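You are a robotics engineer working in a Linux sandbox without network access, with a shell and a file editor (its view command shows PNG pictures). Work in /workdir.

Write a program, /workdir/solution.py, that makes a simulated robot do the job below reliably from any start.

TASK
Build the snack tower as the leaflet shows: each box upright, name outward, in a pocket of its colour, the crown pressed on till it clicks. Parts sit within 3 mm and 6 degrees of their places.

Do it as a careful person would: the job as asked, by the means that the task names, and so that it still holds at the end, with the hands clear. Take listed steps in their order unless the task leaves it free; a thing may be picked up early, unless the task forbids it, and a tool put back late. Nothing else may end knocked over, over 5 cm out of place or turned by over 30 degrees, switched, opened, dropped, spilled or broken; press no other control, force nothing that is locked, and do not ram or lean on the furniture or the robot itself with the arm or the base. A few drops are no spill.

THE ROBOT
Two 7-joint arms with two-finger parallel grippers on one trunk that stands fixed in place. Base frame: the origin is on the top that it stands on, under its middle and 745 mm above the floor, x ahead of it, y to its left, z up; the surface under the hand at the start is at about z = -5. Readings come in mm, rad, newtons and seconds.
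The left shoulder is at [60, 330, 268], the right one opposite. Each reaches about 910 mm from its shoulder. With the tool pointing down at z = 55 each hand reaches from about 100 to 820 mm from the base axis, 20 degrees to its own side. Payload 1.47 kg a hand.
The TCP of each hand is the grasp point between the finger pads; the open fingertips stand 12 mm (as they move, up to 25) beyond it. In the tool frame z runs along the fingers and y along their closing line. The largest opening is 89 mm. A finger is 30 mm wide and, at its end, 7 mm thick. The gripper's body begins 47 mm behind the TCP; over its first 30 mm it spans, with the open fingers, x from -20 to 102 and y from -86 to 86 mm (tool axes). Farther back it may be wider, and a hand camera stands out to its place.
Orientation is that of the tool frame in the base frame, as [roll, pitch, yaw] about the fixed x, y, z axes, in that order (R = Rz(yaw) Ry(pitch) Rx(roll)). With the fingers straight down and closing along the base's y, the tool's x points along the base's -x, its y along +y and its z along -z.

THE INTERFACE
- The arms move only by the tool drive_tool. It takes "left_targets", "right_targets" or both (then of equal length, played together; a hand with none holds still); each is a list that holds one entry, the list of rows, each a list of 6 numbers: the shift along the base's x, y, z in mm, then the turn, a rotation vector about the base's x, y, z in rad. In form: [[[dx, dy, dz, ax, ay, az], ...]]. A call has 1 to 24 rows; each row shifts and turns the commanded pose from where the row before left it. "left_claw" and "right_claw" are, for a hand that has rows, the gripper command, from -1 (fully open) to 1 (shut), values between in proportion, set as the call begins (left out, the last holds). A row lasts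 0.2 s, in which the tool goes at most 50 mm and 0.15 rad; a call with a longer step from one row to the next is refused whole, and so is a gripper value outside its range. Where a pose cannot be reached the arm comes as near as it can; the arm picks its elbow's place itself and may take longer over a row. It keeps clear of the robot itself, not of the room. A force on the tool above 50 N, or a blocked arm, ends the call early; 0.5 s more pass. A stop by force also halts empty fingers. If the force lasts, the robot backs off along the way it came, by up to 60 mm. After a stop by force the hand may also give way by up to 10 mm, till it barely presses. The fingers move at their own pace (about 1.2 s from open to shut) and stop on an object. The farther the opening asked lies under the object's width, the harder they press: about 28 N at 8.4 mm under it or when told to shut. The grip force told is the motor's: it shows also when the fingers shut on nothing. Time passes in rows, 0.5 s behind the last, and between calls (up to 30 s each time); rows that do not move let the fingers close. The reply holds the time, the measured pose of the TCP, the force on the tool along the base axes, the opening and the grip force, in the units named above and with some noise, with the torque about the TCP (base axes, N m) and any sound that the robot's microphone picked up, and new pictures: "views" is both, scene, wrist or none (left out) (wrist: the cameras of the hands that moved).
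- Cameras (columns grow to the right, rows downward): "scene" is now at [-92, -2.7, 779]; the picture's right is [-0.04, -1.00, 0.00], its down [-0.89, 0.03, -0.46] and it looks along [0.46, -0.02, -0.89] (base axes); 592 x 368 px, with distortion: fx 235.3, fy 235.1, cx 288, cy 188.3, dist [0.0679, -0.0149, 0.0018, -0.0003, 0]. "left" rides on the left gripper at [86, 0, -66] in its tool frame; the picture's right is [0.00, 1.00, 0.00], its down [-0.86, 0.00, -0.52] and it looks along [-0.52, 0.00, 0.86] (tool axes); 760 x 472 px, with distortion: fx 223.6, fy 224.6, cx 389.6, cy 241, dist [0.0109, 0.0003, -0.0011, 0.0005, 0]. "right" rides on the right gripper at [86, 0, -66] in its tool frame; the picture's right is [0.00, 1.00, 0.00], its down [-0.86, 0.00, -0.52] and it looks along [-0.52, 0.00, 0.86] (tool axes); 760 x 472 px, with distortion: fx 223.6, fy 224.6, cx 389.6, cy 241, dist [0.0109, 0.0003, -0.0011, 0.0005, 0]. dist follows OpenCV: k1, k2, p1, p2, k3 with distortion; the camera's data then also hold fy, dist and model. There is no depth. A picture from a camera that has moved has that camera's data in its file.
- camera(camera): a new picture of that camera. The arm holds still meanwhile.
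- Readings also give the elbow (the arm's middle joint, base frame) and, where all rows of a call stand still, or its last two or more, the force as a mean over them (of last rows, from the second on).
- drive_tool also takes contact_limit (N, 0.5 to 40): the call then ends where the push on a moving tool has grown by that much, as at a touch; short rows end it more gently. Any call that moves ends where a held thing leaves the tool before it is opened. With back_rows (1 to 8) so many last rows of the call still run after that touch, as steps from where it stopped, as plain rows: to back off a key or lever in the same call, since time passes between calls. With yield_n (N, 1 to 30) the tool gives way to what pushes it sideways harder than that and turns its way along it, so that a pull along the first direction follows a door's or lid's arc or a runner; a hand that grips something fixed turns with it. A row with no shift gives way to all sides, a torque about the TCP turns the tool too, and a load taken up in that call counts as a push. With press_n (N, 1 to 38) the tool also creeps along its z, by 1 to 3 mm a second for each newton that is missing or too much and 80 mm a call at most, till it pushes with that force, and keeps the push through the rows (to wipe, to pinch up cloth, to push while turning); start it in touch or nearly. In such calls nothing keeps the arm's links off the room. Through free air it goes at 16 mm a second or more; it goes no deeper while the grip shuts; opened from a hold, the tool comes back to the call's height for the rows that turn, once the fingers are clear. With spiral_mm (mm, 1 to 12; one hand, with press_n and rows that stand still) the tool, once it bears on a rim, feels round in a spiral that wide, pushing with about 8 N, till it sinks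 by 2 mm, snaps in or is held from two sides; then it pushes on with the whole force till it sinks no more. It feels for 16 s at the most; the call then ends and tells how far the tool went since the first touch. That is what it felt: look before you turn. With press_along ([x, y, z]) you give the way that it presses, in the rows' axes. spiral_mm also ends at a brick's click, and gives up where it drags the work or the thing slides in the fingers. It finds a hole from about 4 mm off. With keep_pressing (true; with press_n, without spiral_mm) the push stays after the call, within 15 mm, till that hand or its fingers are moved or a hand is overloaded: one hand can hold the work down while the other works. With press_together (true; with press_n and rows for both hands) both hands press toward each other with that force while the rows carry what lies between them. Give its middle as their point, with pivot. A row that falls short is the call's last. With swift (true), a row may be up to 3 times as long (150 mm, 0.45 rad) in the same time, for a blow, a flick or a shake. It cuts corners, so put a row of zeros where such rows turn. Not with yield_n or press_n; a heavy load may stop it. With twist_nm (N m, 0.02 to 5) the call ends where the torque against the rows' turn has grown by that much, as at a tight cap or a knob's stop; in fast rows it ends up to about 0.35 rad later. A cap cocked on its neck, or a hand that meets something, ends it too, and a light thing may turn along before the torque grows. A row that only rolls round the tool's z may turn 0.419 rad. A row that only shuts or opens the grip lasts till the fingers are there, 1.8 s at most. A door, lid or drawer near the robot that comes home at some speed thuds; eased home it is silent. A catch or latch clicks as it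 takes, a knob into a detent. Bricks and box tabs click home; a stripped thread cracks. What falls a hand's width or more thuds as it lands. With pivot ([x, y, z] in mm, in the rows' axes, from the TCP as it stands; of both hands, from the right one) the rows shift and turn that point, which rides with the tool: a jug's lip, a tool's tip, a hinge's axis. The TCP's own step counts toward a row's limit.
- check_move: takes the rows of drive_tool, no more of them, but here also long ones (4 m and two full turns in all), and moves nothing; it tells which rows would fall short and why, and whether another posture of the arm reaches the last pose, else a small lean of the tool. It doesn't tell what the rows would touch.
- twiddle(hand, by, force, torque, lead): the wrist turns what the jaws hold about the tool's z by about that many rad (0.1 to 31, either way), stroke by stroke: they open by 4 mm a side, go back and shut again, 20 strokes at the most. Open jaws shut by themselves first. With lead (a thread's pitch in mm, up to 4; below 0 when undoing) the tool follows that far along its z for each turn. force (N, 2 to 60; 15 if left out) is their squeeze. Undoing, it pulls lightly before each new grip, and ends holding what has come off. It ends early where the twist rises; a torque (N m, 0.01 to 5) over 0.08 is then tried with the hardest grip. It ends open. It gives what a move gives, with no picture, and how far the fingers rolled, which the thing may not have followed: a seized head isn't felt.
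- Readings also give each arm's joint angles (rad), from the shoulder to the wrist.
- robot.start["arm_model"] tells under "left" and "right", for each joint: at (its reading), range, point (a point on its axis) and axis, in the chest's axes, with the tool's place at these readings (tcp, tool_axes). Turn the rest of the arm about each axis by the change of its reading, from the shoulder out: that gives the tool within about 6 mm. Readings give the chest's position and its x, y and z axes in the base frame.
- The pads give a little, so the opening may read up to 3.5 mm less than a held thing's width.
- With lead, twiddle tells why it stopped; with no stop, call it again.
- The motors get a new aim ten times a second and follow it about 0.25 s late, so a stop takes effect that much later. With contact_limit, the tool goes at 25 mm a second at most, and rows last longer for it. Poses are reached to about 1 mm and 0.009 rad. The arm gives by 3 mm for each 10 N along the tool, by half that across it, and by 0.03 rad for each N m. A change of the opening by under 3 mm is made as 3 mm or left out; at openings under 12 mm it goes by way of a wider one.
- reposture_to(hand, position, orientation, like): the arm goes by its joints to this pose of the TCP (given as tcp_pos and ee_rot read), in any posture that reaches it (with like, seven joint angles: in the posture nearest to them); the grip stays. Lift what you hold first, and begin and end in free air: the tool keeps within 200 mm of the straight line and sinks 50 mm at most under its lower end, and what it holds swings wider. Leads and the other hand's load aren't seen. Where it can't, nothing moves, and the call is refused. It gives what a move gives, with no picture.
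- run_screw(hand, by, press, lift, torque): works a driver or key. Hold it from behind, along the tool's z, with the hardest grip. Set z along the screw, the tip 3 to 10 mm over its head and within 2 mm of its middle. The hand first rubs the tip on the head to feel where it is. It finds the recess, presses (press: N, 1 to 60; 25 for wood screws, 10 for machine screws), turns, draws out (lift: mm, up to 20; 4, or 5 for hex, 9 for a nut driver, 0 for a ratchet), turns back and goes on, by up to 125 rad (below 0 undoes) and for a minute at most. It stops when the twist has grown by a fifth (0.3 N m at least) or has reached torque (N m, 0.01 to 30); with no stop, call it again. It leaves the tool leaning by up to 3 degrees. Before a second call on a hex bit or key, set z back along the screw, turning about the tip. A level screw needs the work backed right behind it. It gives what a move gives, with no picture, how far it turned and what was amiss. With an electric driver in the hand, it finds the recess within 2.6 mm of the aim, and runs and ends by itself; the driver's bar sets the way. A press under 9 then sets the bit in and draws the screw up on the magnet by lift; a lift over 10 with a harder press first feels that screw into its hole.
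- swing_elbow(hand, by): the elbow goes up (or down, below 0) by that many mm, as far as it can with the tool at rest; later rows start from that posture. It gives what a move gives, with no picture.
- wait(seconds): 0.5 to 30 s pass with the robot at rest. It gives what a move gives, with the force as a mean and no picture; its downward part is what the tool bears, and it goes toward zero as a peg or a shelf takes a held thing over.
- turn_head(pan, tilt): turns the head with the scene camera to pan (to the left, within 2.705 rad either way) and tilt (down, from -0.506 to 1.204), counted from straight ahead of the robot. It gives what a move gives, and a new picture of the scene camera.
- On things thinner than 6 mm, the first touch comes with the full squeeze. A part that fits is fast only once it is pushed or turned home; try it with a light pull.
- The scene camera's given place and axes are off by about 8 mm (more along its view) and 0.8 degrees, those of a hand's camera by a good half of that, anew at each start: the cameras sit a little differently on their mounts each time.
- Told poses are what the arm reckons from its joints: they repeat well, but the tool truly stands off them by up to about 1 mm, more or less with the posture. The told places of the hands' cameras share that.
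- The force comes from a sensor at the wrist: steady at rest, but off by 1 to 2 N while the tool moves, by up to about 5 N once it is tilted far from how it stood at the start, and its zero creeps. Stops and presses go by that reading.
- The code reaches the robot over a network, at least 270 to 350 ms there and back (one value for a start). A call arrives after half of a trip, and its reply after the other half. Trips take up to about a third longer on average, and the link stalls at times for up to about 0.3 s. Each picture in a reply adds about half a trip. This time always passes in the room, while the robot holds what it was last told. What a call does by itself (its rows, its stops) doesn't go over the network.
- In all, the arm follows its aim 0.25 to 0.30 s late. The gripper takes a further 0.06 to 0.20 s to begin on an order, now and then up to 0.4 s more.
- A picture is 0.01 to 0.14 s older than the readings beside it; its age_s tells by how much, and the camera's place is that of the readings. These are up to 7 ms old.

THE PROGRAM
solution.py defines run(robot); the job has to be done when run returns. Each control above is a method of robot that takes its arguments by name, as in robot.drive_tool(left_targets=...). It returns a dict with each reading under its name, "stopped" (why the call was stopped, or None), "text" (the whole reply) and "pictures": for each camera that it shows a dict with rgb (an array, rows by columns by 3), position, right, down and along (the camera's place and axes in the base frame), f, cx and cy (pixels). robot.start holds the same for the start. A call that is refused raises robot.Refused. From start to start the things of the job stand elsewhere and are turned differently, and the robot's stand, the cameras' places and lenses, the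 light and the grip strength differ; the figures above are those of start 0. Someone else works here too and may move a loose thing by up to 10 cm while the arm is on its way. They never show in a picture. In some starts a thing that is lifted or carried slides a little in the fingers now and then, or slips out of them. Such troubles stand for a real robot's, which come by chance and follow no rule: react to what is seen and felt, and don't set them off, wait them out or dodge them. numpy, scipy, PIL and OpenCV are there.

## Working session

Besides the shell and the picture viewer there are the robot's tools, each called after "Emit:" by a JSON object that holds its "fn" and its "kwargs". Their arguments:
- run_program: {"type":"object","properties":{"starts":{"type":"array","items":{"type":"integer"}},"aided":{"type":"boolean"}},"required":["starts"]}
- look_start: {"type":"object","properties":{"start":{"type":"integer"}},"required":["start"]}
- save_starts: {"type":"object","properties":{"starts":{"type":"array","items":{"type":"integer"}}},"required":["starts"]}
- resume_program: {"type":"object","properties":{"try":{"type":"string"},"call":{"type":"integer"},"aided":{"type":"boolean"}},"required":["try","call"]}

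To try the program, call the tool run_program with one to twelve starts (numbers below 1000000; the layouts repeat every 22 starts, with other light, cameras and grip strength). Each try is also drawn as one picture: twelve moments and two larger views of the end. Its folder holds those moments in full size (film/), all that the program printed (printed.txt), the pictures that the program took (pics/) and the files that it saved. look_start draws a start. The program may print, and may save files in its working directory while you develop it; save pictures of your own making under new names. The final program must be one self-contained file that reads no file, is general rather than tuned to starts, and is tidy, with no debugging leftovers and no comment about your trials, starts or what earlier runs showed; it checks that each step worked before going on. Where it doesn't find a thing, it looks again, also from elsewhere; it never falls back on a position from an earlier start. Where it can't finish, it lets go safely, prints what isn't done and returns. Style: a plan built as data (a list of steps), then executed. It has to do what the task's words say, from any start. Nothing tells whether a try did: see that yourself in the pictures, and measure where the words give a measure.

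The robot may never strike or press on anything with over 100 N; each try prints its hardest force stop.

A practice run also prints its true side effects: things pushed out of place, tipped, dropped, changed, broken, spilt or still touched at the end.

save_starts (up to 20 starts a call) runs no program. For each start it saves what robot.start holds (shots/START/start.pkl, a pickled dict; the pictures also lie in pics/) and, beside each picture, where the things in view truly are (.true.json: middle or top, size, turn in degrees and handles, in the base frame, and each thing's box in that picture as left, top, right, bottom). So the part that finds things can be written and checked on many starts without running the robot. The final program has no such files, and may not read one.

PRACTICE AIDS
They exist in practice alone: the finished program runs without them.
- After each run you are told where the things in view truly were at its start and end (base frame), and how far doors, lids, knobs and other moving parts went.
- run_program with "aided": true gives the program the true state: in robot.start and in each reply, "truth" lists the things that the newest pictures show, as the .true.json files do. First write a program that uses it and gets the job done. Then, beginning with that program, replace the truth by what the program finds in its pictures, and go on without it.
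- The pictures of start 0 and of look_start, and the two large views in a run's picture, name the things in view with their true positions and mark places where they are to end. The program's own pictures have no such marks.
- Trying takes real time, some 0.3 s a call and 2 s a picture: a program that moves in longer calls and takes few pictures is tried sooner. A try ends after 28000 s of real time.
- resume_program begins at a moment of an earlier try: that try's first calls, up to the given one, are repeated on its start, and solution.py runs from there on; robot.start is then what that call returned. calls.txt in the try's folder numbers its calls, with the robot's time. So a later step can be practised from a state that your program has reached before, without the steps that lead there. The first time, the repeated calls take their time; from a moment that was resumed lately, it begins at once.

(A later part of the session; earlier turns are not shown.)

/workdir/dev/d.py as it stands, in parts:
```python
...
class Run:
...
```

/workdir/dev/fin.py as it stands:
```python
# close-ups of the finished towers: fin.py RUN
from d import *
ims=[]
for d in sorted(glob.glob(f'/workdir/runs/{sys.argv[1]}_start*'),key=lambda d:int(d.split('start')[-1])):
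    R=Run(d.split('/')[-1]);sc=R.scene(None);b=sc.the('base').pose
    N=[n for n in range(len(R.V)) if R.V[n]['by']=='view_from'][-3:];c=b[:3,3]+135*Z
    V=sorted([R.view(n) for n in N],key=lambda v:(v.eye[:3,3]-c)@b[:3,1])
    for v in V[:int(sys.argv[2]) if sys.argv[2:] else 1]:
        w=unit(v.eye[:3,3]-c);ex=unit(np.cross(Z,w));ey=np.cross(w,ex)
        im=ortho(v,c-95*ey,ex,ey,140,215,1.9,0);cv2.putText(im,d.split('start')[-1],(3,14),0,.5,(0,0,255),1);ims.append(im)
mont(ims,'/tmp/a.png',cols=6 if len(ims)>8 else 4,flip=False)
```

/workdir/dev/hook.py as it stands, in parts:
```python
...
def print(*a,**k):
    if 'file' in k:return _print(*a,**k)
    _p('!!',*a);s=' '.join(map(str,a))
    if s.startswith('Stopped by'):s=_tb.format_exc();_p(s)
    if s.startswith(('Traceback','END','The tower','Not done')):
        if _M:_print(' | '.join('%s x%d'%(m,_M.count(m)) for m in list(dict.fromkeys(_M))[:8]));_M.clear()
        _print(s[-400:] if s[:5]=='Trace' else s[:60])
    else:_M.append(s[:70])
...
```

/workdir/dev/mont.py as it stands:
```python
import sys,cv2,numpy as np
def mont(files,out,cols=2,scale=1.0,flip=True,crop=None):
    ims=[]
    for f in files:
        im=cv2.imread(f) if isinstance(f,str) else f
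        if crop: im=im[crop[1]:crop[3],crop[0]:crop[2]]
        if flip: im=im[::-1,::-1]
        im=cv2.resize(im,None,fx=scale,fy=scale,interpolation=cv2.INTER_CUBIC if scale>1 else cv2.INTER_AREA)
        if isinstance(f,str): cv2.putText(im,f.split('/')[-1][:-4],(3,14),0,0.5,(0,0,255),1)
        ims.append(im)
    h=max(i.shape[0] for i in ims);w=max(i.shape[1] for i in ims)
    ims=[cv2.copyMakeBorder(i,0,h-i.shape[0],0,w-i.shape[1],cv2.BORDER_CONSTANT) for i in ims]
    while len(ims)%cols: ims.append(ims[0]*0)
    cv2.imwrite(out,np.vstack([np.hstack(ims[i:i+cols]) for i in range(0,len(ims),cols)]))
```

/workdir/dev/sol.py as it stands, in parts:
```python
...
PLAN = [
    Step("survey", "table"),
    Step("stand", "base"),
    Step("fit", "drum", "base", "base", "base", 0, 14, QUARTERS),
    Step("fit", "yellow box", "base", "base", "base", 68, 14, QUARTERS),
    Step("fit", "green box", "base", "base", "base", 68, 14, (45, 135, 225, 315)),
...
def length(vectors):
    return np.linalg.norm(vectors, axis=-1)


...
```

Emit:
{"fn": "run_program", "kwargs": {"starts": [79,101,102,103,104,105,106,107,109,110,111,112], "aided": true}}

```text
start 79: the program ran to its end; ended at 1416 s after 642 calls; force stops 0; side effects: none; picture: runs/036_start79/film.png
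truly, at the start (base frame, mm): tower base middle [342.0, -83.0, 15.0], turned -92.0 degrees; tower drum middle [423.0, 197.0, 47.0], turned -21.0 degrees; upper tier middle [475.0, -290.0, 41.0], turned -89.0 degrees; wafer snack box middle [534.0, -88.0, 37.0], turned -72.0 degrees; cracker snack box middle [314.0, 208.0, 37.0], turned -10.0 degrees; wafer snack box middle [210.0, -28.0, 37.0], turned 65.0 degrees; cracker snack box middle [526.0, 108.0, 37.0], turned -176.0 degrees; wafer snack box middle [96.0, 128.0, 37.0], turned 170.0 degrees; cracker snack box middle [260.0, 105.0, 37.0], turned -160.0 degrees; wafer snack box middle [344.0, 93.0, 37.0], turned 25.0 degrees; cracker snack box middle [195.0, 151.0, 37.0], turned -79.0 degrees; coconut snack box middle [233.0, 212.0, 31.0], turned -17.0 degrees; coconut snack box middle [402.0, 88.0, 31.0], turned 117.0 degrees; coconut snack box middle [439.0, 271.0, 31.0], turned -70.0 degrees; coconut snack box middle [551.0, 247.0, 31.0], turned 114.0 degrees; large ribbon hoop middle [248.0, -325.0, 19.0], turned -79.0 degrees
truly, at the end (base frame, mm): tower base middle [343.0, -83.0, 15.0], turned -92.0 degrees; tower drum middle [343.0, -83.0, 61.0], turned -2.0 degrees; upper tier middle [343.0, -83.0, 134.0], turned 178.0 degrees; wafer snack box middle [344.0, -15.0, 51.0], turned 178.0 degrees; cracker snack box middle [389.0, -133.0, 51.0], turned 43.0 degrees; wafer snack box middle [411.0, -85.0, 51.0], turned 88.0 degrees; cracker snack box middle [296.0, -34.0, 51.0], turned -138.0 degrees; wafer snack box middle [341.0, -151.0, 51.0], turned -2.0 degrees; cracker snack box middle [293.0, -130.0, 51.0], turned -47.0 degrees; wafer snack box middle [275.0, -81.0, 51.0], turned -92.0 degrees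; cracker snack box middle [392.0, -36.0, 51.0], turned 133.0 degrees; coconut snack box middle [343.0, -120.0, 129.0], turned -2.0 degrees; coconut snack box middle [380.0, -85.0, 129.0], turned 88.0 degrees; coconut snack box middle [345.0, -47.0, 129.0], turned 178.0 degrees; coconut snack box middle [306.0, -82.0, 129.0], turned -92.0 degrees; large ribbon hoop middle [337.0, -83.0, 49.0], turned -92.0 degrees
fit large hoop: the large hoop stands otherwise than it did x2
The tower is built.
END real 1480 cpu 107 sim 1415 calls 642 pics 166

start 101: the program ran to its end; ended at 1280 s after 617 calls; force stops 0; side effects: none; picture: runs/036_start101/film.png
truly, at the start (base frame, mm): tower base middle [342.0, -83.0, 7.0], turned -92.0 degrees; tower drum middle [423.0, 197.0, 39.0], turned -21.0 degrees; upper tier middle [475.0, -290.0, 32.0], turned -89.0 degrees; wafer snack box middle [534.0, -88.0, 29.0], turned -72.0 degrees; cracker snack box middle [314.0, 208.0, 29.0], turned -10.0 degrees; wafer snack box middle [210.0, -28.0, 29.0], turned 65.0 degrees; cracker snack box middle [526.0, 108.0, 29.0], turned -176.0 degrees; wafer snack box middle [96.0, 128.0, 29.0], turned 170.0 degrees; cracker snack box middle [260.0, 105.0, 29.0], turned -160.0 degrees; wafer snack box middle [344.0, 93.0, 29.0], turned 25.0 degrees; cracker snack box middle [195.0, 151.0, 29.0], turned -79.0 degrees; coconut snack box middle [233.0, 212.0, 22.0], turned -17.0 degrees; coconut snack box middle [402.0, 88.0, 22.0], turned 117.0 degrees; coconut snack box middle [439.0, 271.0, 22.0], turned -70.0 degrees; coconut snack box middle [551.0, 247.0, 22.0], turned 114.0 degrees; large ribbon hoop middle [248.0, -325.0, 10.0], turned -79.0 degrees
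truly, at the end (base frame, mm): tower base middle [339.0, -81.0, 7.0], turned -92.0 degrees; tower drum middle [339.0, -81.0, 53.0], turned -2.0 degrees; upper tier middle [340.0, -82.0, 125.0], turned -2.0 degrees; wafer snack box middle [343.0, -14.0, 43.0], turned 178.0 degrees; cracker snack box middle [384.0, -131.0, 43.0], turned 42.0 degrees; wafer snack box middle [408.0, -84.0, 43.0], turned 87.0 degrees; cracker snack box middle [293.0, -31.0, 43.0], turned -138.0 degrees; wafer snack box middle [337.0, -150.0, 43.0], turned -3.0 degrees; cracker snack box middle [390.0, -35.0, 43.0], turned 133.0 degrees; wafer snack box middle [271.0, -78.0, 43.0], turned -92.0 degrees; cracker snack box middle [289.0, -127.0, 43.0], turned -48.0 degrees; coconut snack box middle [303.0, -81.0, 120.0], turned -92.0 degrees; coconut snack box middle [339.0, -118.0, 120.0], turned -2.0 degrees; coconut snack box middle [342.0, -45.0, 120.0], turned 178.0 degrees; coconut snack box middle [377.0, -84.0, 120.0], turned 88.0 degrees; large ribbon hoop middle [334.0, -81.0, 40.0], turned -93.0 degrees
The tower is built.
END real 1403 cpu 99 sim 1280 calls 617 pics 158

start 102: the program ran to its end; ended at 1258 s after 615 calls; force stops 0; side effects: none; picture: runs/036_start102/film.png
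truly, at the start (base frame, mm): tower base middle [298.0, -273.0, 8.0], turned -100.0 degrees; tower drum middle [422.0, 49.0, 40.0], turned 113.0 degrees; upper tier middle [439.0, -486.0, 33.0], turned -96.0 degrees; wafer snack box middle [463.0, -234.0, 30.0], turned -100.0 degrees; cracker snack box middle [303.0, -129.0, 30.0], turned -25.0 degrees; wafer snack box middle [340.0, -44.0, 30.0], turned -123.0 degrees; cracker snack box middle [79.0, -184.0, 30.0], turned 67.0 degrees; wafer snack box middle [117.0, 43.0, 30.0], turned 60.0 degrees; cracker snack box middle [243.0, 82.0, 30.0], turned -11.0 degrees; wafer snack box middle [171.0, 124.0, 30.0], turned -11.0 degrees; cracker snack box middle [146.0, -64.0, 30.0], turned 122.0 degrees; coconut snack box middle [210.0, 29.0, 23.0], turned 158.0 degrees; coconut snack box middle [165.0, -152.0, 23.0], turned -84.0 degrees; coconut snack box middle [346.0, 78.0, 23.0], turned 8.0 degrees; coconut snack box middle [397.0, -110.0, 23.0], turned 6.0 degrees; large ribbon hoop middle [211.0, -523.0, 11.0], turned -121.0 degrees
truly, at the end (base frame, mm): tower base middle [298.0, -273.0, 8.0], turned -100.0 degrees; tower drum middle [298.0, -273.0, 54.0], turned 170.0 degrees; upper tier middle [299.0, -273.0, 126.0], turned 81.0 degrees; wafer snack box middle [365.0, -285.0, 44.0], turned 80.0 degrees; cracker snack box middle [337.0, -328.0, 44.0], turned 35.0 degrees; wafer snack box middle [231.0, -261.0, 44.0], turned -101.0 degrees; cracker snack box middle [259.0, -217.0, 44.0], turned -144.0 degrees; wafer snack box middle [309.0, -206.0, 44.0], turned 169.0 degrees; cracker snack box middle [243.0, -313.0, 44.0], turned -55.0 degrees; wafer snack box middle [286.0, -340.0, 44.0], turned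 -10.0 degrees; cracker snack box middle [353.0, -234.0, 44.0], turned 125.0 degrees; coconut snack box middle [335.0, -278.0, 121.0], turned 81.0 degrees; coconut snack box middle [305.0, -237.0, 121.0], turned 171.0 degrees; coconut snack box middle [293.0, -309.0, 121.0], turned -9.0 degrees; coconut snack box middle [263.0, -266.0, 121.0], turned -99.0 degrees; large ribbon hoop middle [298.0, -280.0, 41.0], turned -11.0 degrees
fit purple box: the tier is no longer where it was x1 | fit small hoop: the small hoop slipped out of the hand x1
The tower is built.
END real 1337 cpu 102 sim 1258 calls 615 pics 166

start 103: the program ran to its end; ended at 1161 s after 537 calls; force stops 0; side effects: none; picture: runs/036_start103/film.png
truly, at the start (base frame, mm): tower base middle [329.0, -87.0, 6.0], turned -78.0 degrees; tower drum middle [498.0, 59.0, 38.0], turned -72.0 degrees; upper tier middle [520.0, -247.0, 31.0], turned -84.0 degrees; wafer snack box middle [401.0, -221.0, 28.0], turned 163.0 degrees; cracker snack box middle [426.0, 288.0, 28.0], turned 119.0 degrees; wafer snack box middle [309.0, 87.0, 28.0], turned 122.0 degrees; cracker snack box middle [267.0, 181.0, 28.0], turned 68.0 degrees; wafer snack box middle [522.0, -20.0, 28.0], turned 7.0 degrees; cracker snack box middle [76.0, 182.0, 28.0], turned -15.0 degrees; wafer snack box middle [474.0, -95.0, 28.0], turned -171.0 degrees; cracker snack box middle [545.0, -94.0, 28.0], turned 54.0 degrees; coconut snack box middle [315.0, 224.0, 21.0], turned -62.0 degrees; coconut snack box middle [129.0, 40.0, 21.0], turned 135.0 degrees; coconut snack box middle [388.0, 152.0, 21.0], turned -134.0 degrees; coconut snack box middle [397.0, 66.0, 21.0], turned 157.0 degrees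; large ribbon hoop middle [230.0, -329.0, 9.0], turned 94.0 degrees
truly, at the end (base frame, mm): tower base middle [319.0, -84.0, 6.0], turned -78.0 degrees; tower drum middle [320.0, -84.0, 52.0], turned 11.0 degrees; upper tier middle [320.0, -84.0, 124.0], turned 10.0 degrees; wafer snack box middle [305.0, -18.0, 42.0], turned -169.0 degrees; cracker snack box middle [282.0, -141.0, 42.0], turned -34.0 degrees; wafer snack box middle [386.0, -71.0, 42.0], turned 101.0 degrees; cracker snack box middle [376.0, -121.0, 42.0], turned 57.0 degrees; wafer snack box middle [334.0, -151.0, 42.0], turned 12.0 degrees; cracker snack box middle [263.0, -46.0, 42.0], turned -123.0 degrees; wafer snack box middle [252.0, -98.0, 42.0], turned -78.0 degrees; cracker snack box middle [356.0, -27.0, 42.0], turned 147.0 degrees; coconut snack box middle [356.0, -77.0, 119.0], turned 100.0 degrees; coconut snack box middle [327.0, -120.0, 119.0], turned 10.0 degrees; coconut snack box middle [284.0, -91.0, 119.0], turned -80.0 degrees; coconut snack box middle [314.0, -48.0, 119.0], turned -170.0 degrees; large ribbon hoop middle [314.0, -86.0, 39.0], turned -78.0 degrees
The tower is built.
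END real 1264 cpu 88 sim 1161 calls 537 pics 141

start 104: the program ran to its end; ended at 1250 s after 570 calls; force stops 0; side effects: none; picture: runs/036_start104/film.png
truly, at the start (base frame, mm): tower base middle [298.0, -111.0, 12.0], turned -87.0 degrees; tower drum middle [443.0, 14.0, 44.0], turned -81.0 degrees; upper tier middle [475.0, -284.0, 37.0], turned -82.0 degrees; wafer snack box middle [77.0, -85.0, 34.0], turned -16.0 degrees; cracker snack box middle [366.0, 248.0, 34.0], turned 96.0 degrees; wafer snack box middle [262.0, 161.0, 34.0], turned 70.0 degrees; cracker snack box middle [429.0, 142.0, 34.0], turned 84.0 degrees; wafer snack box middle [436.0, 205.0, 34.0], turned -148.0 degrees; cracker snack box middle [262.0, 88.0, 34.0], turned 110.0 degrees; wafer snack box middle [467.0, -153.0, 34.0], turned -16.0 degrees; cracker snack box middle [203.0, 88.0, 34.0], turned 168.0 degrees; coconut snack box middle [298.0, 243.0, 27.0], turned 110.0 degrees; coconut snack box middle [358.0, 52.0, 27.0], turned -55.0 degrees; coconut snack box middle [161.0, -155.0, 27.0], turned -16.0 degrees; coconut snack box middle [606.0, 191.0, 27.0], turned -9.0 degrees; large ribbon hoop middle [289.0, -331.0, 15.0], turned -83.0 degrees
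truly, at the end (base frame, mm): tower base middle [298.0, -111.0, 12.0], turned -87.0 degrees; tower drum middle [298.0, -110.0, 58.0], turned 94.0 degrees; upper tier middle [298.0, -110.0, 130.0], turned -86.0 degrees; wafer snack box middle [294.0, -42.0, 48.0], turned -176.0 degrees; cracker snack box middle [253.0, -162.0, 48.0], turned -41.0 degrees; wafer snack box middle [366.0, -107.0, 48.0], turned 94.0 degrees; cracker snack box middle [247.0, -65.0, 48.0], turned -132.0 degrees; wafer snack box middle [301.0, -179.0, 48.0], turned 3.0 degrees; cracker snack box middle [349.0, -155.0, 48.0], turned 49.0 degrees; wafer snack box middle [230.0, -115.0, 48.0], turned -86.0 degrees; cracker snack box middle [343.0, -59.0, 48.0], turned 139.0 degrees; coconut snack box middle [301.0, -146.0, 125.0], turned 4.0 degrees; coconut snack box middle [335.0, -108.0, 125.0], turned 94.0 degrees; coconut snack box middle [262.0, -112.0, 125.0], turned -87.0 degrees; coconut snack box middle [296.0, -74.0, 125.0], turned -176.0 degrees; large ribbon hoop middle [292.0, -110.0, 45.0], turned -87.0 degrees
The tower is built.
END real 1293 cpu 93 sim 1249 calls 570 pics 145

start 105: the program ran to its end; ended at 1171 s after 546 calls; force stops 0; side effects: none; picture: runs/036_start105/film.png
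truly, at the start (base frame, mm): tower base middle [319.0, -302.0, 10.0], turned 107.0 degrees; tower drum middle [496.0, -271.0, 42.0], turned 2.0 degrees; upper tier middle [573.0, -413.0, 36.0], turned -75.0 degrees; wafer snack box middle [477.0, -145.0, 32.0], turned -121.0 degrees; cracker snack box middle [416.0, -84.0, 32.0], turned -89.0 degrees; wafer snack box middle [286.0, -16.0, 32.0], turned -51.0 degrees; cracker snack box middle [91.0, 75.0, 32.0], turned 171.0 degrees; wafer snack box middle [241.0, 36.0, 32.0], turned 44.0 degrees; cracker snack box middle [470.0, -43.0, 32.0], turned 67.0 degrees; wafer snack box middle [68.0, -103.0, 32.0], turned -122.0 degrees; cracker snack box middle [531.0, -196.0, 32.0], turned 19.0 degrees; coconut snack box middle [142.0, -187.0, 26.0], turned -103.0 degrees; coconut snack box middle [263.0, -108.0, 26.0], turned 80.0 degrees; coconut snack box middle [543.0, -120.0, 26.0], turned -139.0 degrees; coconut snack box middle [329.0, -121.0, 26.0], turned -90.0 degrees; large ribbon hoop middle [405.0, -530.0, 14.0], turned -78.0 degrees
truly, at the end (base frame, mm): tower base middle [319.0, -302.0, 10.0], turned 107.0 degrees; tower drum middle [319.0, -302.0, 56.0], turned 17.0 degrees; upper tier middle [319.0, -302.0, 129.0], turned 107.0 degrees; wafer snack box middle [384.0, -283.0, 46.0], turned 106.0 degrees; cracker snack box middle [379.0, -334.0, 46.0], turned 62.0 degrees; wafer snack box middle [338.0, -367.0, 46.0], turned 16.0 degrees; cracker snack box middle [286.0, -362.0, 46.0], turned -29.0 degrees; wafer snack box middle [299.0, -237.0, 46.0], turned -164.0 degrees; cracker snack box middle [259.0, -270.0, 46.0], turned -118.0 degrees; wafer snack box middle [254.0, -322.0, 46.0],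 turned -74.0 degrees; cracker snack box middle [351.0, -242.0, 46.0], turned 151.0 degrees; coconut snack box middle [309.0, -267.0, 124.0], turned -162.0 degrees; coconut snack box middle [284.0, -314.0, 124.0], turned -73.0 degrees; coconut snack box middle [330.0, -338.0, 124.0], turned 17.0 degrees; coconut snack box middle [355.0, -292.0, 124.0], turned 107.0 degrees; large ribbon hoop middle [317.0, -297.0, 44.0], turned -164.0 degrees
fit crown: a part is no longer where it was x1
The tower is built.
END real 1285 cpu 93 sim 1171 calls 546 pics 146

start 106: the program ran to its end; ended at 1344 s after 607 calls; force stops 0; side effects: none; picture: runs/036_start106/film.png
truly, at the start (base frame, mm): tower base middle [242.0, -159.0, 9.0], turned -105.0 degrees; tower drum middle [453.0, -59.0, 42.0], turned 99.0 degrees; upper tier middle [423.0, -369.0, 35.0], turned -102.0 degrees; wafer snack box middle [255.0, 166.0, 31.0], turned -128.0 degrees; cracker snack box middle [365.0, 211.0, 31.0], turned -149.0 degrees; wafer snack box middle [293.0, 12.0, 31.0], turned 157.0 degrees; cracker snack box middle [478.0, 201.0, 31.0], turned 97.0 degrees; wafer snack box middle [396.0, 66.0, 31.0], turned 64.0 degrees; cracker snack box middle [473.0, -132.0, 31.0], turned 172.0 degrees; wafer snack box middle [109.0, 19.0, 31.0], turned -173.0 degrees; cracker snack box middle [353.0, 115.0, 31.0], turned 100.0 degrees; coconut snack box middle [211.0, 35.0, 25.0], turned 115.0 degrees; coconut snack box middle [239.0, 111.0, 25.0], turned 172.0 degrees; coconut snack box middle [492.0, 114.0, 25.0], turned -4.0 degrees; coconut snack box middle [170.0, -14.0, 25.0], turned -12.0 degrees; large ribbon hoop middle [239.0, -375.0, 13.0], turned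 -99.0 degrees
truly, at the end (base frame, mm): tower base middle [242.0, -159.0, 9.0], turned -105.0 degrees; tower drum middle [242.0, -159.0, 56.0], turned -105.0 degrees; upper tier middle [242.0, -159.0, 128.0], turned -17.0 degrees; wafer snack box middle [308.0, -176.0, 45.0], turned 75.0 degrees; cracker snack box middle [209.0, -100.0, 45.0], turned -150.0 degrees; wafer snack box middle [176.0, -141.0, 45.0], turned -105.0 degrees; cracker snack box middle [302.0, -125.0, 45.0], turned 120.0 degrees; wafer snack box middle [260.0, -94.0, 45.0], turned 165.0 degrees; cracker snack box middle [276.0, -219.0, 45.0], turned 30.0 degrees; wafer snack box middle [224.0, -225.0, 45.0], turned -15.0 degrees; cracker snack box middle [184.0, -193.0, 45.0], turned -60.0 degrees; coconut snack box middle [232.0, -194.0, 123.0], turned -17.0 degrees; coconut snack box middle [277.0, -170.0, 123.0], turned 73.0 degrees; coconut snack box middle [253.0, -125.0, 123.0], turned 163.0 degrees; coconut snack box middle [207.0, -149.0, 123.0], turned -107.0 degrees; large ribbon hoop middle [237.0, -158.0, 43.0], turned -105.0 degrees
fit green box: the green box slipped out of the hand x1 | fit large hoop: a part is no longer where it was x1
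The tower is built.
END real 1423 cpu 114 sim 1343 calls 607 pics 157

start 107: the program ran to its end; ended at 1193 s after 571 calls; force stops 0; side effects: none; picture: runs/036_start107/film.png
truly, at the start (base frame, mm): tower base middle [335.0, -1.0, 7.0], turned -82.0 degrees; tower drum middle [504.0, 128.0, 40.0], turned 3.0 degrees; upper tier middle [522.0, -189.0, 33.0], turned -87.0 degrees; wafer snack box middle [136.0, 71.0, 30.0], turned 82.0 degrees; cracker snack box middle [381.0, 166.0, 30.0], turned -104.0 degrees; wafer snack box middle [225.0, 225.0, 30.0], turned -100.0 degrees; cracker snack box middle [85.0, 148.0, 30.0], turned 20.0 degrees; wafer snack box middle [410.0, 295.0, 30.0], turned 171.0 degrees; cracker snack box middle [169.0, -48.0, 30.0], turned -78.0 degrees; wafer snack box middle [257.0, 144.0, 30.0], turned 137.0 degrees; cracker snack box middle [305.0, 319.0, 30.0], turned -3.0 degrees; coconut snack box middle [237.0, 301.0, 23.0], turned 106.0 degrees; coconut snack box middle [426.0, 366.0, 23.0], turned 131.0 degrees; coconut snack box middle [524.0, 22.0, 23.0], turned -127.0 degrees; coconut snack box middle [279.0, 219.0, 23.0], turned 54.0 degrees; large ribbon hoop middle [304.0, -245.0, 11.0], turned -86.0 degrees
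truly, at the end (base frame, mm): tower base middle [335.0, -1.0, 7.0], turned -82.0 degrees; tower drum middle [336.0, -1.0, 54.0], turned 8.0 degrees; upper tier middle [336.0, -1.0, 126.0], turned 97.0 degrees; wafer snack box middle [402.0, 8.0, 44.0], turned 98.0 degrees; cracker snack box middle [376.0, 53.0, 44.0], turned 143.0 degrees; wafer snack box middle [325.0, 66.0, 44.0], turned -172.0 degrees; cracker snack box middle [389.0, -42.0, 44.0], turned 53.0 degrees; wafer snack box middle [345.0, -68.0, 44.0], turned 8.0 degrees; cracker snack box middle [295.0, -55.0, 44.0], turned -37.0 degrees; wafer snack box middle [268.0, -10.0, 44.0], turned -82.0 degrees; cracker snack box middle [281.0, 40.0, 44.0], turned -128.0 degrees; coconut snack box middle [332.0, 35.0, 121.0], turned -173.0 degrees; coconut snack box middle [340.0, -38.0, 121.0], turned 6.0 degrees; coconut snack box middle [300.0, -6.0, 121.0], turned -83.0 degrees; coconut snack box middle [373.0, 3.0, 121.0], turned 96.0 degrees; large ribbon hoop middle [330.0, -2.0, 41.0], turned -82.0 degrees
The tower is built.
END real 1261 cpu 88 sim 1192 calls 571 pics 147

start 109: the program ran to its end; ended at 1139 s after 546 calls; force stops 0; side effects: none; picture: runs/036_start109/film.png
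truly, at the start (base frame, mm): tower base middle [332.0, -25.0, 10.0], turned -83.0 degrees; tower drum middle [309.0, 151.0, 42.0], turned 61.0 degrees; upper tier middle [482.0, -203.0, 35.0], turned -79.0 degrees; wafer snack box middle [99.0, 12.0, 32.0], turned -5.0 degrees; cracker snack box middle [447.0, 149.0, 32.0], turned 178.0 degrees; wafer snack box middle [379.0, 321.0, 32.0], turned -100.0 degrees; cracker snack box middle [268.0, 234.0, 32.0], turned -86.0 degrees; wafer snack box middle [466.0, -10.0, 32.0], turned 118.0 degrees; cracker snack box middle [193.0, 30.0, 32.0], turned 102.0 degrees; wafer snack box middle [473.0, 73.0, 32.0], turned 98.0 degrees; cracker snack box middle [58.0, 134.0, 32.0], turned -166.0 degrees; coconut snack box middle [236.0, 152.0, 25.0], turned 106.0 degrees; coconut snack box middle [382.0, 259.0, 25.0], turned 27.0 degrees; coconut snack box middle [481.0, 342.0, 25.0], turned -63.0 degrees; coconut snack box middle [313.0, 353.0, 25.0], turned -5.0 degrees; large ribbon hoop middle [241.0, -278.0, 13.0], turned -141.0 degrees
truly, at the end (base frame, mm): tower base middle [332.0, -25.0, 10.0], turned -83.0 degrees; tower drum middle [332.0, -25.0, 56.0], turned -173.0 degrees; upper tier middle [333.0, -25.0, 128.0], turned -172.0 degrees; wafer snack box middle [324.0, 42.0, 46.0], turned -173.0 degrees; cracker snack box middle [279.0, 17.0, 46.0], turned -128.0 degrees; wafer snack box middle [264.0, -32.0, 46.0], turned -83.0 degrees; cracker snack box middle [290.0, -79.0, 46.0], turned -38.0 degrees; wafer snack box middle [399.0, -17.0, 46.0], turned 97.0 degrees; cracker snack box middle [386.0, -67.0, 46.0], turned 52.0 degrees; wafer snack box middle [341.0, -93.0, 46.0], turned 7.0 degrees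; cracker snack box middle [374.0, 29.0, 46.0], turned 142.0 degrees; coconut snack box middle [297.0, -31.0, 123.0], turned -82.0 degrees; coconut snack box middle [369.0, -20.0, 123.0], turned 98.0 degrees; coconut snack box middle [338.0, -61.0, 123.0], turned 8.0 degrees; coconut snack box middle [328.0, 11.0, 123.0], turned -172.0 degrees; large ribbon hoop middle [326.0, -24.0, 43.0], turned -84.0 degrees
The tower is built.
END real 1248 cpu 86 sim 1138 calls 546 pics 140

start 110: the program ran to its end; ended at 1197 s after 567 calls; force stops 0; side effects: none; picture: runs/036_start110/film.png
truly, at the start (base frame, mm): tower base middle [293.0, 7.0, 15.0], turned -77.0 degrees; tower drum middle [428.0, 194.0, 47.0], turned 77.0 degrees; upper tier middle [506.0, -117.0, 41.0], turned -77.0 degrees; wafer snack box middle [213.0, 163.0, 37.0], turned -170.0 degrees; cracker snack box middle [269.0, 173.0, 37.0], turned 111.0 degrees; wafer snack box middle [126.0, 27.0, 37.0], turned -55.0 degrees; cracker snack box middle [169.0, 228.0, 37.0], turned 25.0 degrees; wafer snack box middle [179.0, 298.0, 37.0], turned -112.0 degrees; cracker snack box middle [369.0, 402.0, 37.0], turned 99.0 degrees; wafer snack box middle [459.0, 1.0, 37.0], turned -64.0 degrees; cracker snack box middle [110.0, 81.0, 37.0], turned 32.0 degrees; coconut snack box middle [69.0, 198.0, 31.0], turned -138.0 degrees; coconut snack box middle [253.0, 347.0, 31.0], turned -79.0 degrees; coconut snack box middle [424.0, 342.0, 31.0], turned -135.0 degrees; coconut snack box middle [256.0, 233.0, 31.0], turned 179.0 degrees; large ribbon hoop middle [336.0, -205.0, 19.0], turned -77.0 degrees
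truly, at the end (base frame, mm): tower base middle [293.0, 7.0, 15.0], turned -77.0 degrees; tower drum middle [294.0, 7.0, 61.0], turned -167.0 degrees; upper tier middle [294.0, 7.0, 134.0], turned -77.0 degrees; wafer snack box middle [227.0, -8.0, 51.0], turned -77.0 degrees; cracker snack box middle [329.0, 65.0, 51.0], turned 148.0 degrees; wafer snack box middle [360.0, 23.0, 51.0], turned 103.0 degrees; cracker snack box middle [236.0, 43.0, 51.0], turned -123.0 degrees; wafer snack box middle [277.0, 73.0, 51.0], turned -166.0 degrees; cracker snack box middle [258.0, -50.0, 51.0], turned -32.0 degrees; wafer snack box middle [309.0, -59.0, 51.0], turned 14.0 degrees; cracker snack box middle [351.0, -29.0, 51.0], turned 58.0 degrees; coconut snack box middle [330.0, 16.0, 129.0], turned 103.0 degrees; coconut snack box middle [286.0, 43.0, 129.0], turned -167.0 degrees; coconut snack box middle [303.0, -29.0, 129.0], turned 13.0 degrees; coconut snack box middle [258.0, -1.0, 129.0], turned -77.0 degrees; large ribbon hoop middle [289.0, 5.0, 49.0], turned -77.0 degrees
fit drum: a part is no longer where it was x1 | fit green box: the green box slipped out of the hand x1
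The tower is built.
END real 1300 cpu 104 sim 1196 calls 567 pics 150

start 111: the program ran to its end; ended at 1428 s after 664 calls; force stops 0; side effects: none; picture: runs/036_start111/film.png
truly, at the start (base frame, mm): tower base middle [321.0, -271.0, 14.0], turned -89.0 degrees; tower drum middle [500.0, 143.0, 46.0], turned 19.0 degrees; upper tier middle [507.0, -468.0, 40.0], turned -83.0 degrees; wafer snack box middle [374.0, -124.0, 36.0], turned 47.0 degrees; cracker snack box middle [283.0, 21.0, 36.0], turned 32.0 degrees; wafer snack box middle [333.0, -46.0, 36.0], turned 179.0 degrees; cracker snack box middle [312.0, -101.0, 36.0], turned -24.0 degrees; wafer snack box middle [485.0, -148.0, 36.0], turned -102.0 degrees; cracker snack box middle [193.0, -34.0, 36.0], turned -124.0 degrees; wafer snack box middle [551.0, -265.0, 36.0], turned 1.0 degrees; cracker snack box middle [500.0, 67.0, 36.0], turned 175.0 degrees; coconut snack box middle [270.0, 81.0, 30.0], turned 118.0 degrees; coconut snack box middle [225.0, -141.0, 30.0], turned -22.0 degrees; coconut snack box middle [457.0, -84.0, 30.0], turned 46.0 degrees; coconut snack box middle [368.0, 9.0, 30.0], turned -135.0 degrees; large ribbon hoop middle [157.0, -513.0, 18.0], turned 109.0 degrees
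truly, at the end (base frame, mm): tower base middle [321.0, -271.0, 14.0], turned -89.0 degrees; tower drum middle [321.0, -271.0, 60.0], turned -180.0 degrees; upper tier middle [321.0, -271.0, 133.0], turned -179.0 degrees; wafer snack box middle [253.0, -271.0, 50.0], turned -89.0 degrees; cracker snack box middle [368.0, -223.0, 50.0], turned 135.0 degrees; wafer snack box middle [319.0, -202.0, 50.0], turned -179.0 degrees; cracker snack box middle [272.0, -222.0, 50.0], turned -134.0 degrees; wafer snack box middle [321.0, -339.0, 50.0], turned 0.0 degrees; cracker snack box middle [369.0, -318.0, 50.0], turned 46.0 degrees; wafer snack box middle [388.0, -270.0, 50.0], turned 90.0 degrees; cracker snack box middle [273.0, -320.0, 50.0], turned -45.0 degrees; coconut snack box middle [358.0, -270.0, 128.0], turned 91.0 degrees; coconut snack box middle [322.0, -308.0, 128.0], turned 1.0 degrees; coconut snack box middle [284.0, -272.0, 128.0], turned -89.0 degrees; coconut snack box middle [320.0, -234.0, 128.0], turned -179.0 degrees; large ribbon hoop middle [321.0, -264.0, 48.0], turned -179.0 degrees
fit yellow box: the yellow box slipped out of the hand x1 | fit yellow box: the yellow box does not go down x1
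The tower is built.
END real 1508 cpu 118 sim 1428 calls 663 pics 175

start 112: the program ran to its end; ended at 1132 s after 536 calls; force stops 0; side effects: none; picture: runs/036_start112/film.png
truly, at the start (base frame, mm): tower base middle [390.0, -300.0, 12.0], turned 108.0 degrees; tower drum middle [352.0, 26.0, 44.0], turned -148.0 degrees; upper tier middle [504.0, -502.0, 37.0], turned -109.0 degrees; wafer snack box middle [310.0, -139.0, 34.0], turned -44.0 degrees; cracker snack box middle [184.0, -266.0, 34.0], turned 57.0 degrees; wafer snack box middle [497.0, -137.0, 34.0], turned -12.0 degrees; cracker snack box middle [187.0, -170.0, 34.0], turned -164.0 degrees; wafer snack box middle [274.0, -83.0, 34.0], turned 108.0 degrees; cracker snack box middle [513.0, -28.0, 34.0], turned 68.0 degrees; wafer snack box middle [559.0, -247.0, 34.0], turned 51.0 degrees; cracker snack box middle [123.0, 2.0, 34.0], turned -18.0 degrees; coconut snack box middle [200.0, -35.0, 27.0], turned 146.0 degrees; coconut snack box middle [522.0, 51.0, 27.0], turned 144.0 degrees; coconut snack box middle [364.0, -99.0, 27.0], turned -128.0 degrees; coconut snack box middle [549.0, -164.0, 27.0], turned -81.0 degrees; large ribbon hoop middle [157.0, -530.0, 15.0], turned 125.0 degrees
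truly, at the end (base frame, mm): tower base middle [390.0, -300.0, 12.0], turned 108.0 degrees; tower drum middle [390.0, -300.0, 58.0], turned -71.0 degrees; upper tier middle [390.0, -299.0, 130.0], turned -71.0 degrees; wafer snack box middle [455.0, -278.0, 48.0], turned 108.0 degrees; cracker snack box middle [329.0, -269.0, 48.0], turned -117.0 degrees; wafer snack box middle [369.0, -235.0, 48.0], turned -162.0 degrees; cracker snack box middle [421.0, -239.0, 48.0], turned 153.0 degrees; wafer snack box middle [325.0, -320.0, 48.0], turned -72.0 degrees; cracker snack box middle [451.0, -331.0, 48.0], turned 63.0 degrees; wafer snack box middle [411.0, -365.0, 48.0], turned 18.0 degrees; cracker snack box middle [359.0, -360.0, 48.0], turned -27.0 degrees; coconut snack box middle [425.0, -287.0, 125.0], turned 109.0 degrees; coconut snack box middle [355.0, -311.0, 125.0], turned -71.0 degrees; coconut snack box middle [402.0, -335.0, 125.0], turned 19.0 degrees; coconut snack box middle [379.0, -265.0, 125.0], turned -161.0 degrees; large ribbon hoop middle [385.0, -302.0, 45.0], turned -72.0 degrees
fit small hoop: the small hoop stands otherwise than it did x1
The tower is built.
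END real 1240 cpu 83 sim 1132 calls 536 pics 144
```

```bash
cd /workdir; cd dev; cat > t80.py <<'E'
from d import *
for d_ in sorted(glob.glob('/workdir/runs/03[3456]_*')):
    R=Run(d_.split('/')[-1]);last=None
    for n,l in enumerate(R.V):
        b=[x for x in (l['truth'] or []) if x['name']=='tower base']
        if b:
            c=np.array(b[0]['centre'][:2])
            if last is not None and length(c-last)>1.5:print(d_[-12:],n,l['by'],PLAN[l['state']['done']][:2],c-last)
            last=c
E
python t80.py; python fin.py 036
```

```text
/033_start73 21 let_go ('stand', 'base') [ 42. -16.]
/033_start73 26 sight ('fit', 'drum') [ 0. -2.]
/033_start73 77 sight ('fit', 'large hoop') [-12.  68.]
/033_start75 22 let_go ('stand', 'base') [15.  1.]
/033_start76 22 let_go ('stand', 'base') [43. -3.]
/033_start77 26 let_go ('fit', 'drum') [-4.  6.]
/034_start85 26 let_go ('fit', 'drum') [-1. -3.]
/034_start95 22 let_go ('stand', 'base') [ 42. -16.]
/035_start97 22 let_go ('stand', 'base') [16.  0.]
/035_start98 22 let_go ('stand', 'base') [42. -3.]
/035_start99 26 let_go ('fit', 'drum') [-1. -4.]
036_start101 26 let_go ('fit', 'drum') [-3.  2.]
036_start103 26 let_go ('fit', 'drum') [-10.   3.]
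```

View /tmp/a.png

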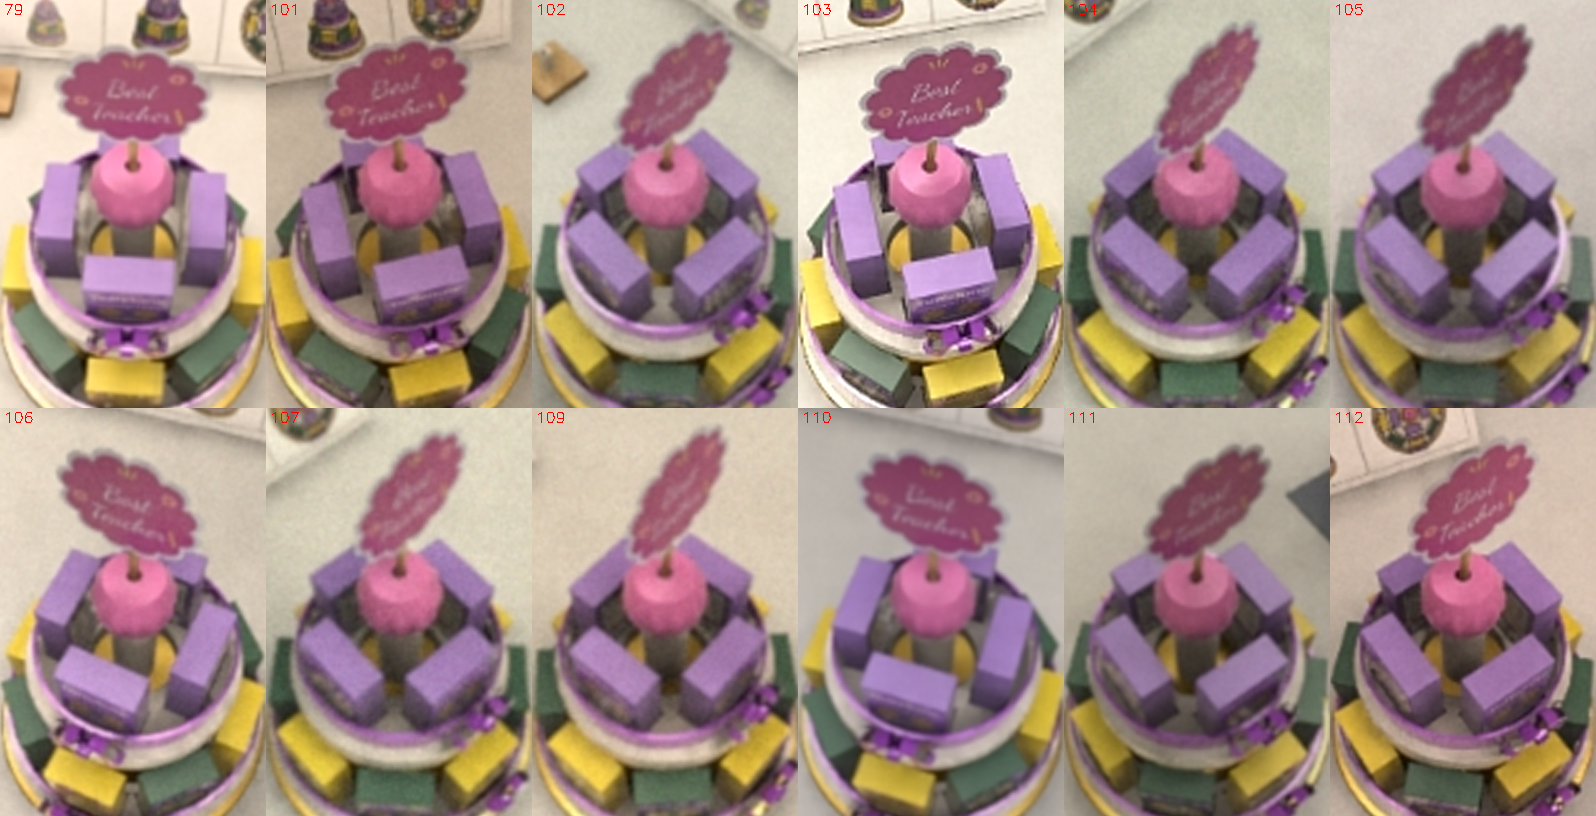

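```bash
cd /workdir/runs; for r in 036_start103 033_start77 036_start101 036_start104; do echo == $r; sed -n '/fit drum/,/fit yellow/p' $r/trace.txt | tail -n +6 | cut -c1-330; done; grep -c SPIRAL 03[3456]_*/trace.txt | grep -v ':0' | tr '\n' ' '
```

```text
== 036_start103
   held gap 56.1 F 27.8 [-0.3  0.   0.4  0.   0.   0. ]
   track drum [24] OK m1.67 q1.11 s1.01 w2869 n176 [ 0.7  0.4  0.2 -0.1  0.3  0.1]
   track base [24] OK m1.65 q0.99 s1.05 w9389 n249 [ 0.2 -0.3 -0.  -0.  -0.  -0. ]
   feel (5,) False [-0.7  0.1 -0.1 -0.2  0.1  0.2] [-0.2  0.  -0.7]
   track drum [25] OK m1.69 q1.09 s1.04 w2890 n177 [ 0.   0.2 -0.1  0.   0.   0.3]
   track base [25] OK m1.83 q1.24 s1.08 w12653 n222 [ 0.  -0.1 -0.1  0.  -0.   0. ]
   feel (1.2, 3) True [-0.1 -0.4  1.   0.2 -0.1 -0.1] [ 0.5  0.1 -0.1]
   SPIRAL 68 ['the left tool went since the first touch: [-9.9, 4.9, 0.3]']
   track base [26] OK m1.73 q1.07 s1.09 w8609 n292 [-4.6  8.4 -0.4  0.  -0.   0.3]
   track drum [26] OK m1.81 q1.09 s1.16 w2865 n162 [-0.3 -0.2  0.7 -0.   0.  -0.2]
STEP call 71 t207 fit yellow box
== 033_start77
   feel (5,) False [ 0.  -0.3  0.1  0.1  0.2 -0.1] [0.3 0.3 0.2]
   held gap 56.0 F 27.4 [0.1 0.  0.1 0.  0.  0. ]
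   track drum [24] OK m1.69 q1.10 s1.03 w2982 n174 [-0.4  0.2  0.3 -0.2  0.   0.1]
   track base [24] OK m1.88 q1.39 s1.10 w8616 n249 [ 0.  -0.3 -0.2 -0.   0.   0. ]
   feel (5,) False [ 0.   0.1  0.  -0.2 -0.  -0.1] [ 0.1  0.3 -0.5]
   track drum [25] OK m1.68 q1.07 s1.05 w2990 n176 [ 0.  -0.1  0.1 -0.1 -0.1  0.2]
   track base [25] OK m1.75 q1.12 s1.08 w10643 n220 [ 0.   0.   0.2 -0.  -0.  -0. ]
   feel (1.2, 3) True [ 0.2 -0.4  1.5  0.2 -0.2 -0.3] [-0.1  0.2 -0.7]
   SPIRAL 67 ['the left tool went since the first touch: [-4.5, 7.2, 0.1]']
   track base [26] OK m1.84 q1.22 s1.11 w8915 n292 [ 6.8 -3.1  0.3  0.   0.   0.4]
   track drum [26] OK m1.81 q1.09 s1.15 w2558 n163 [ 0.1 -0.   0.  -0.  -0.  -0.2]
STEP call 70 t209 fit yellow box
== 036_start101
   held gap 56.0 F 27.4 [-0.2  0.  -0.6  0.   0.   0. ]
   track drum [24] OK m1.66 q1.09 s1.00 w2762 n175 [ 0.2  0.  -0.2 -0.1  0.3  0.1]
   track base [24] OK m1.85 q1.24 s1.10 w9277 n246 [ 0.6 -0.  -0.7  0.  -0.   0. ]
   feel (5,) False [-0.2 -0.7  1.  -0.1 -0.  -0. ] [-0.1  0.4 -0.5]
   track drum [25] OK m1.65 q1.06 s1.01 w2915 n175 [-0.   0.   0.3  0.  -0.1 -0.1]
   track base [25] OK m1.79 q1.19 s1.08 w10879 n223 [ 0.2 -0.1  0.2  0.   0.   0. ]
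   feel (1.2, 3) False [ 0.5 -0.8  1.8 -0.1 -0.   0. ] [-0.5  1.3  2. ]
   feel (2, 4) True [ 0.  -0.3 16.9  0.  -0.   0. ] [ 0.   0.1 -0.5]
   call 70 drive_tool stopped in row 3 (left hand): it sank and bears again, or is held from two sides; the commanded pose is now the measured one None
   SPIRAL 70 ['the left tool went since the first touch: [-4.6, 2.8, 0.2]', 'stopped in row 3 (left hand): it sank and bears again, or is held from two sides; the commanded pose is now the measured one']
   track base [26] OK m1.70 q1.00 s1.10 w8382 n294 [ 1.  -3.3  0.   0.  -0.   0.6]
   track drum [26] OK m1.78 q1.08 s1.13 w2863 n163 [ 0.2  0.1 -0.1 -0.   0.  -0. ]
STEP call 73 t198 fit yellow box
== 036_start104
   held gap 55.9 F 27.5 [0.3 0.  0.5 0.  0.  0. ]
   track drum [24] OK m1.53 q1.11 s0.86 w2787 n176 [ 0.5 -0.1  0.2  0.3  0.2  0.1]
   track base [24] OK m1.85 q1.39 s1.07 w10471 n246 [-0.1  0.2  0.3  0.   0.  -0. ]
   feel (5,) False [ 0.1  0.4  0.2  0.2  0.2 -0.2] [ 0.2  0.2 -0.6]
   track drum [25] OK m1.68 q1.09 s1.03 w2633 n176 [ 0.2 -0.  -0.3 -0.   0.1  0. ]
   track base [25] OK m1.82 q1.25 s1.07 w10957 n226 [-0.1 -0.1 -0.3  0.  -0.   0. ]
   feel (1.2, 3) False [-0.1  0.8  0.8 -0.2  0.1  0.4] [ 0.  -0.5 -0.2]
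   feel (2, 4) True [ 0.   0.6  4.3 -0.2  0.   0.3] [0.2 0.  0.6]
   track base [26] OK m1.86 q1.31 s1.08 w9484 n291 [-0.1 -0.2  0.2  0.  -0.   0. ]
   track drum [26] OK m1.80 q1.07 s1.16 w2837 n166 [-0.  -0.2  0.1  0.  -0.   0.5]
STEP call 75 t207 fit yellow box
033_start68/trace.txt:1 033_start72/trace.txt:2 033_start73/trace.txt:3 033_start74/trace.txt:1 033_start75/trace.txt:2 033_start77/trace.txt:1 034_start108/trace.txt:1 034_start79/trace.txt:1 034_start84/trace.txt:1 034_start85/trace.txt:2 034_start95/trace.txt:2 035_start100/trace.txt:9 035_start89/trace.txt:1 035_start90/trace.txt:1 035_start91/trace.txt:1 035_start93/trace.txt:2 035_start96/trace.txt:1 035_start99/trace.txt:1 036_start101/trace.txt:1 036_start103/trace.txt:1 036_start112/trace.txt:1 036_start79/trace.txt:1 
```

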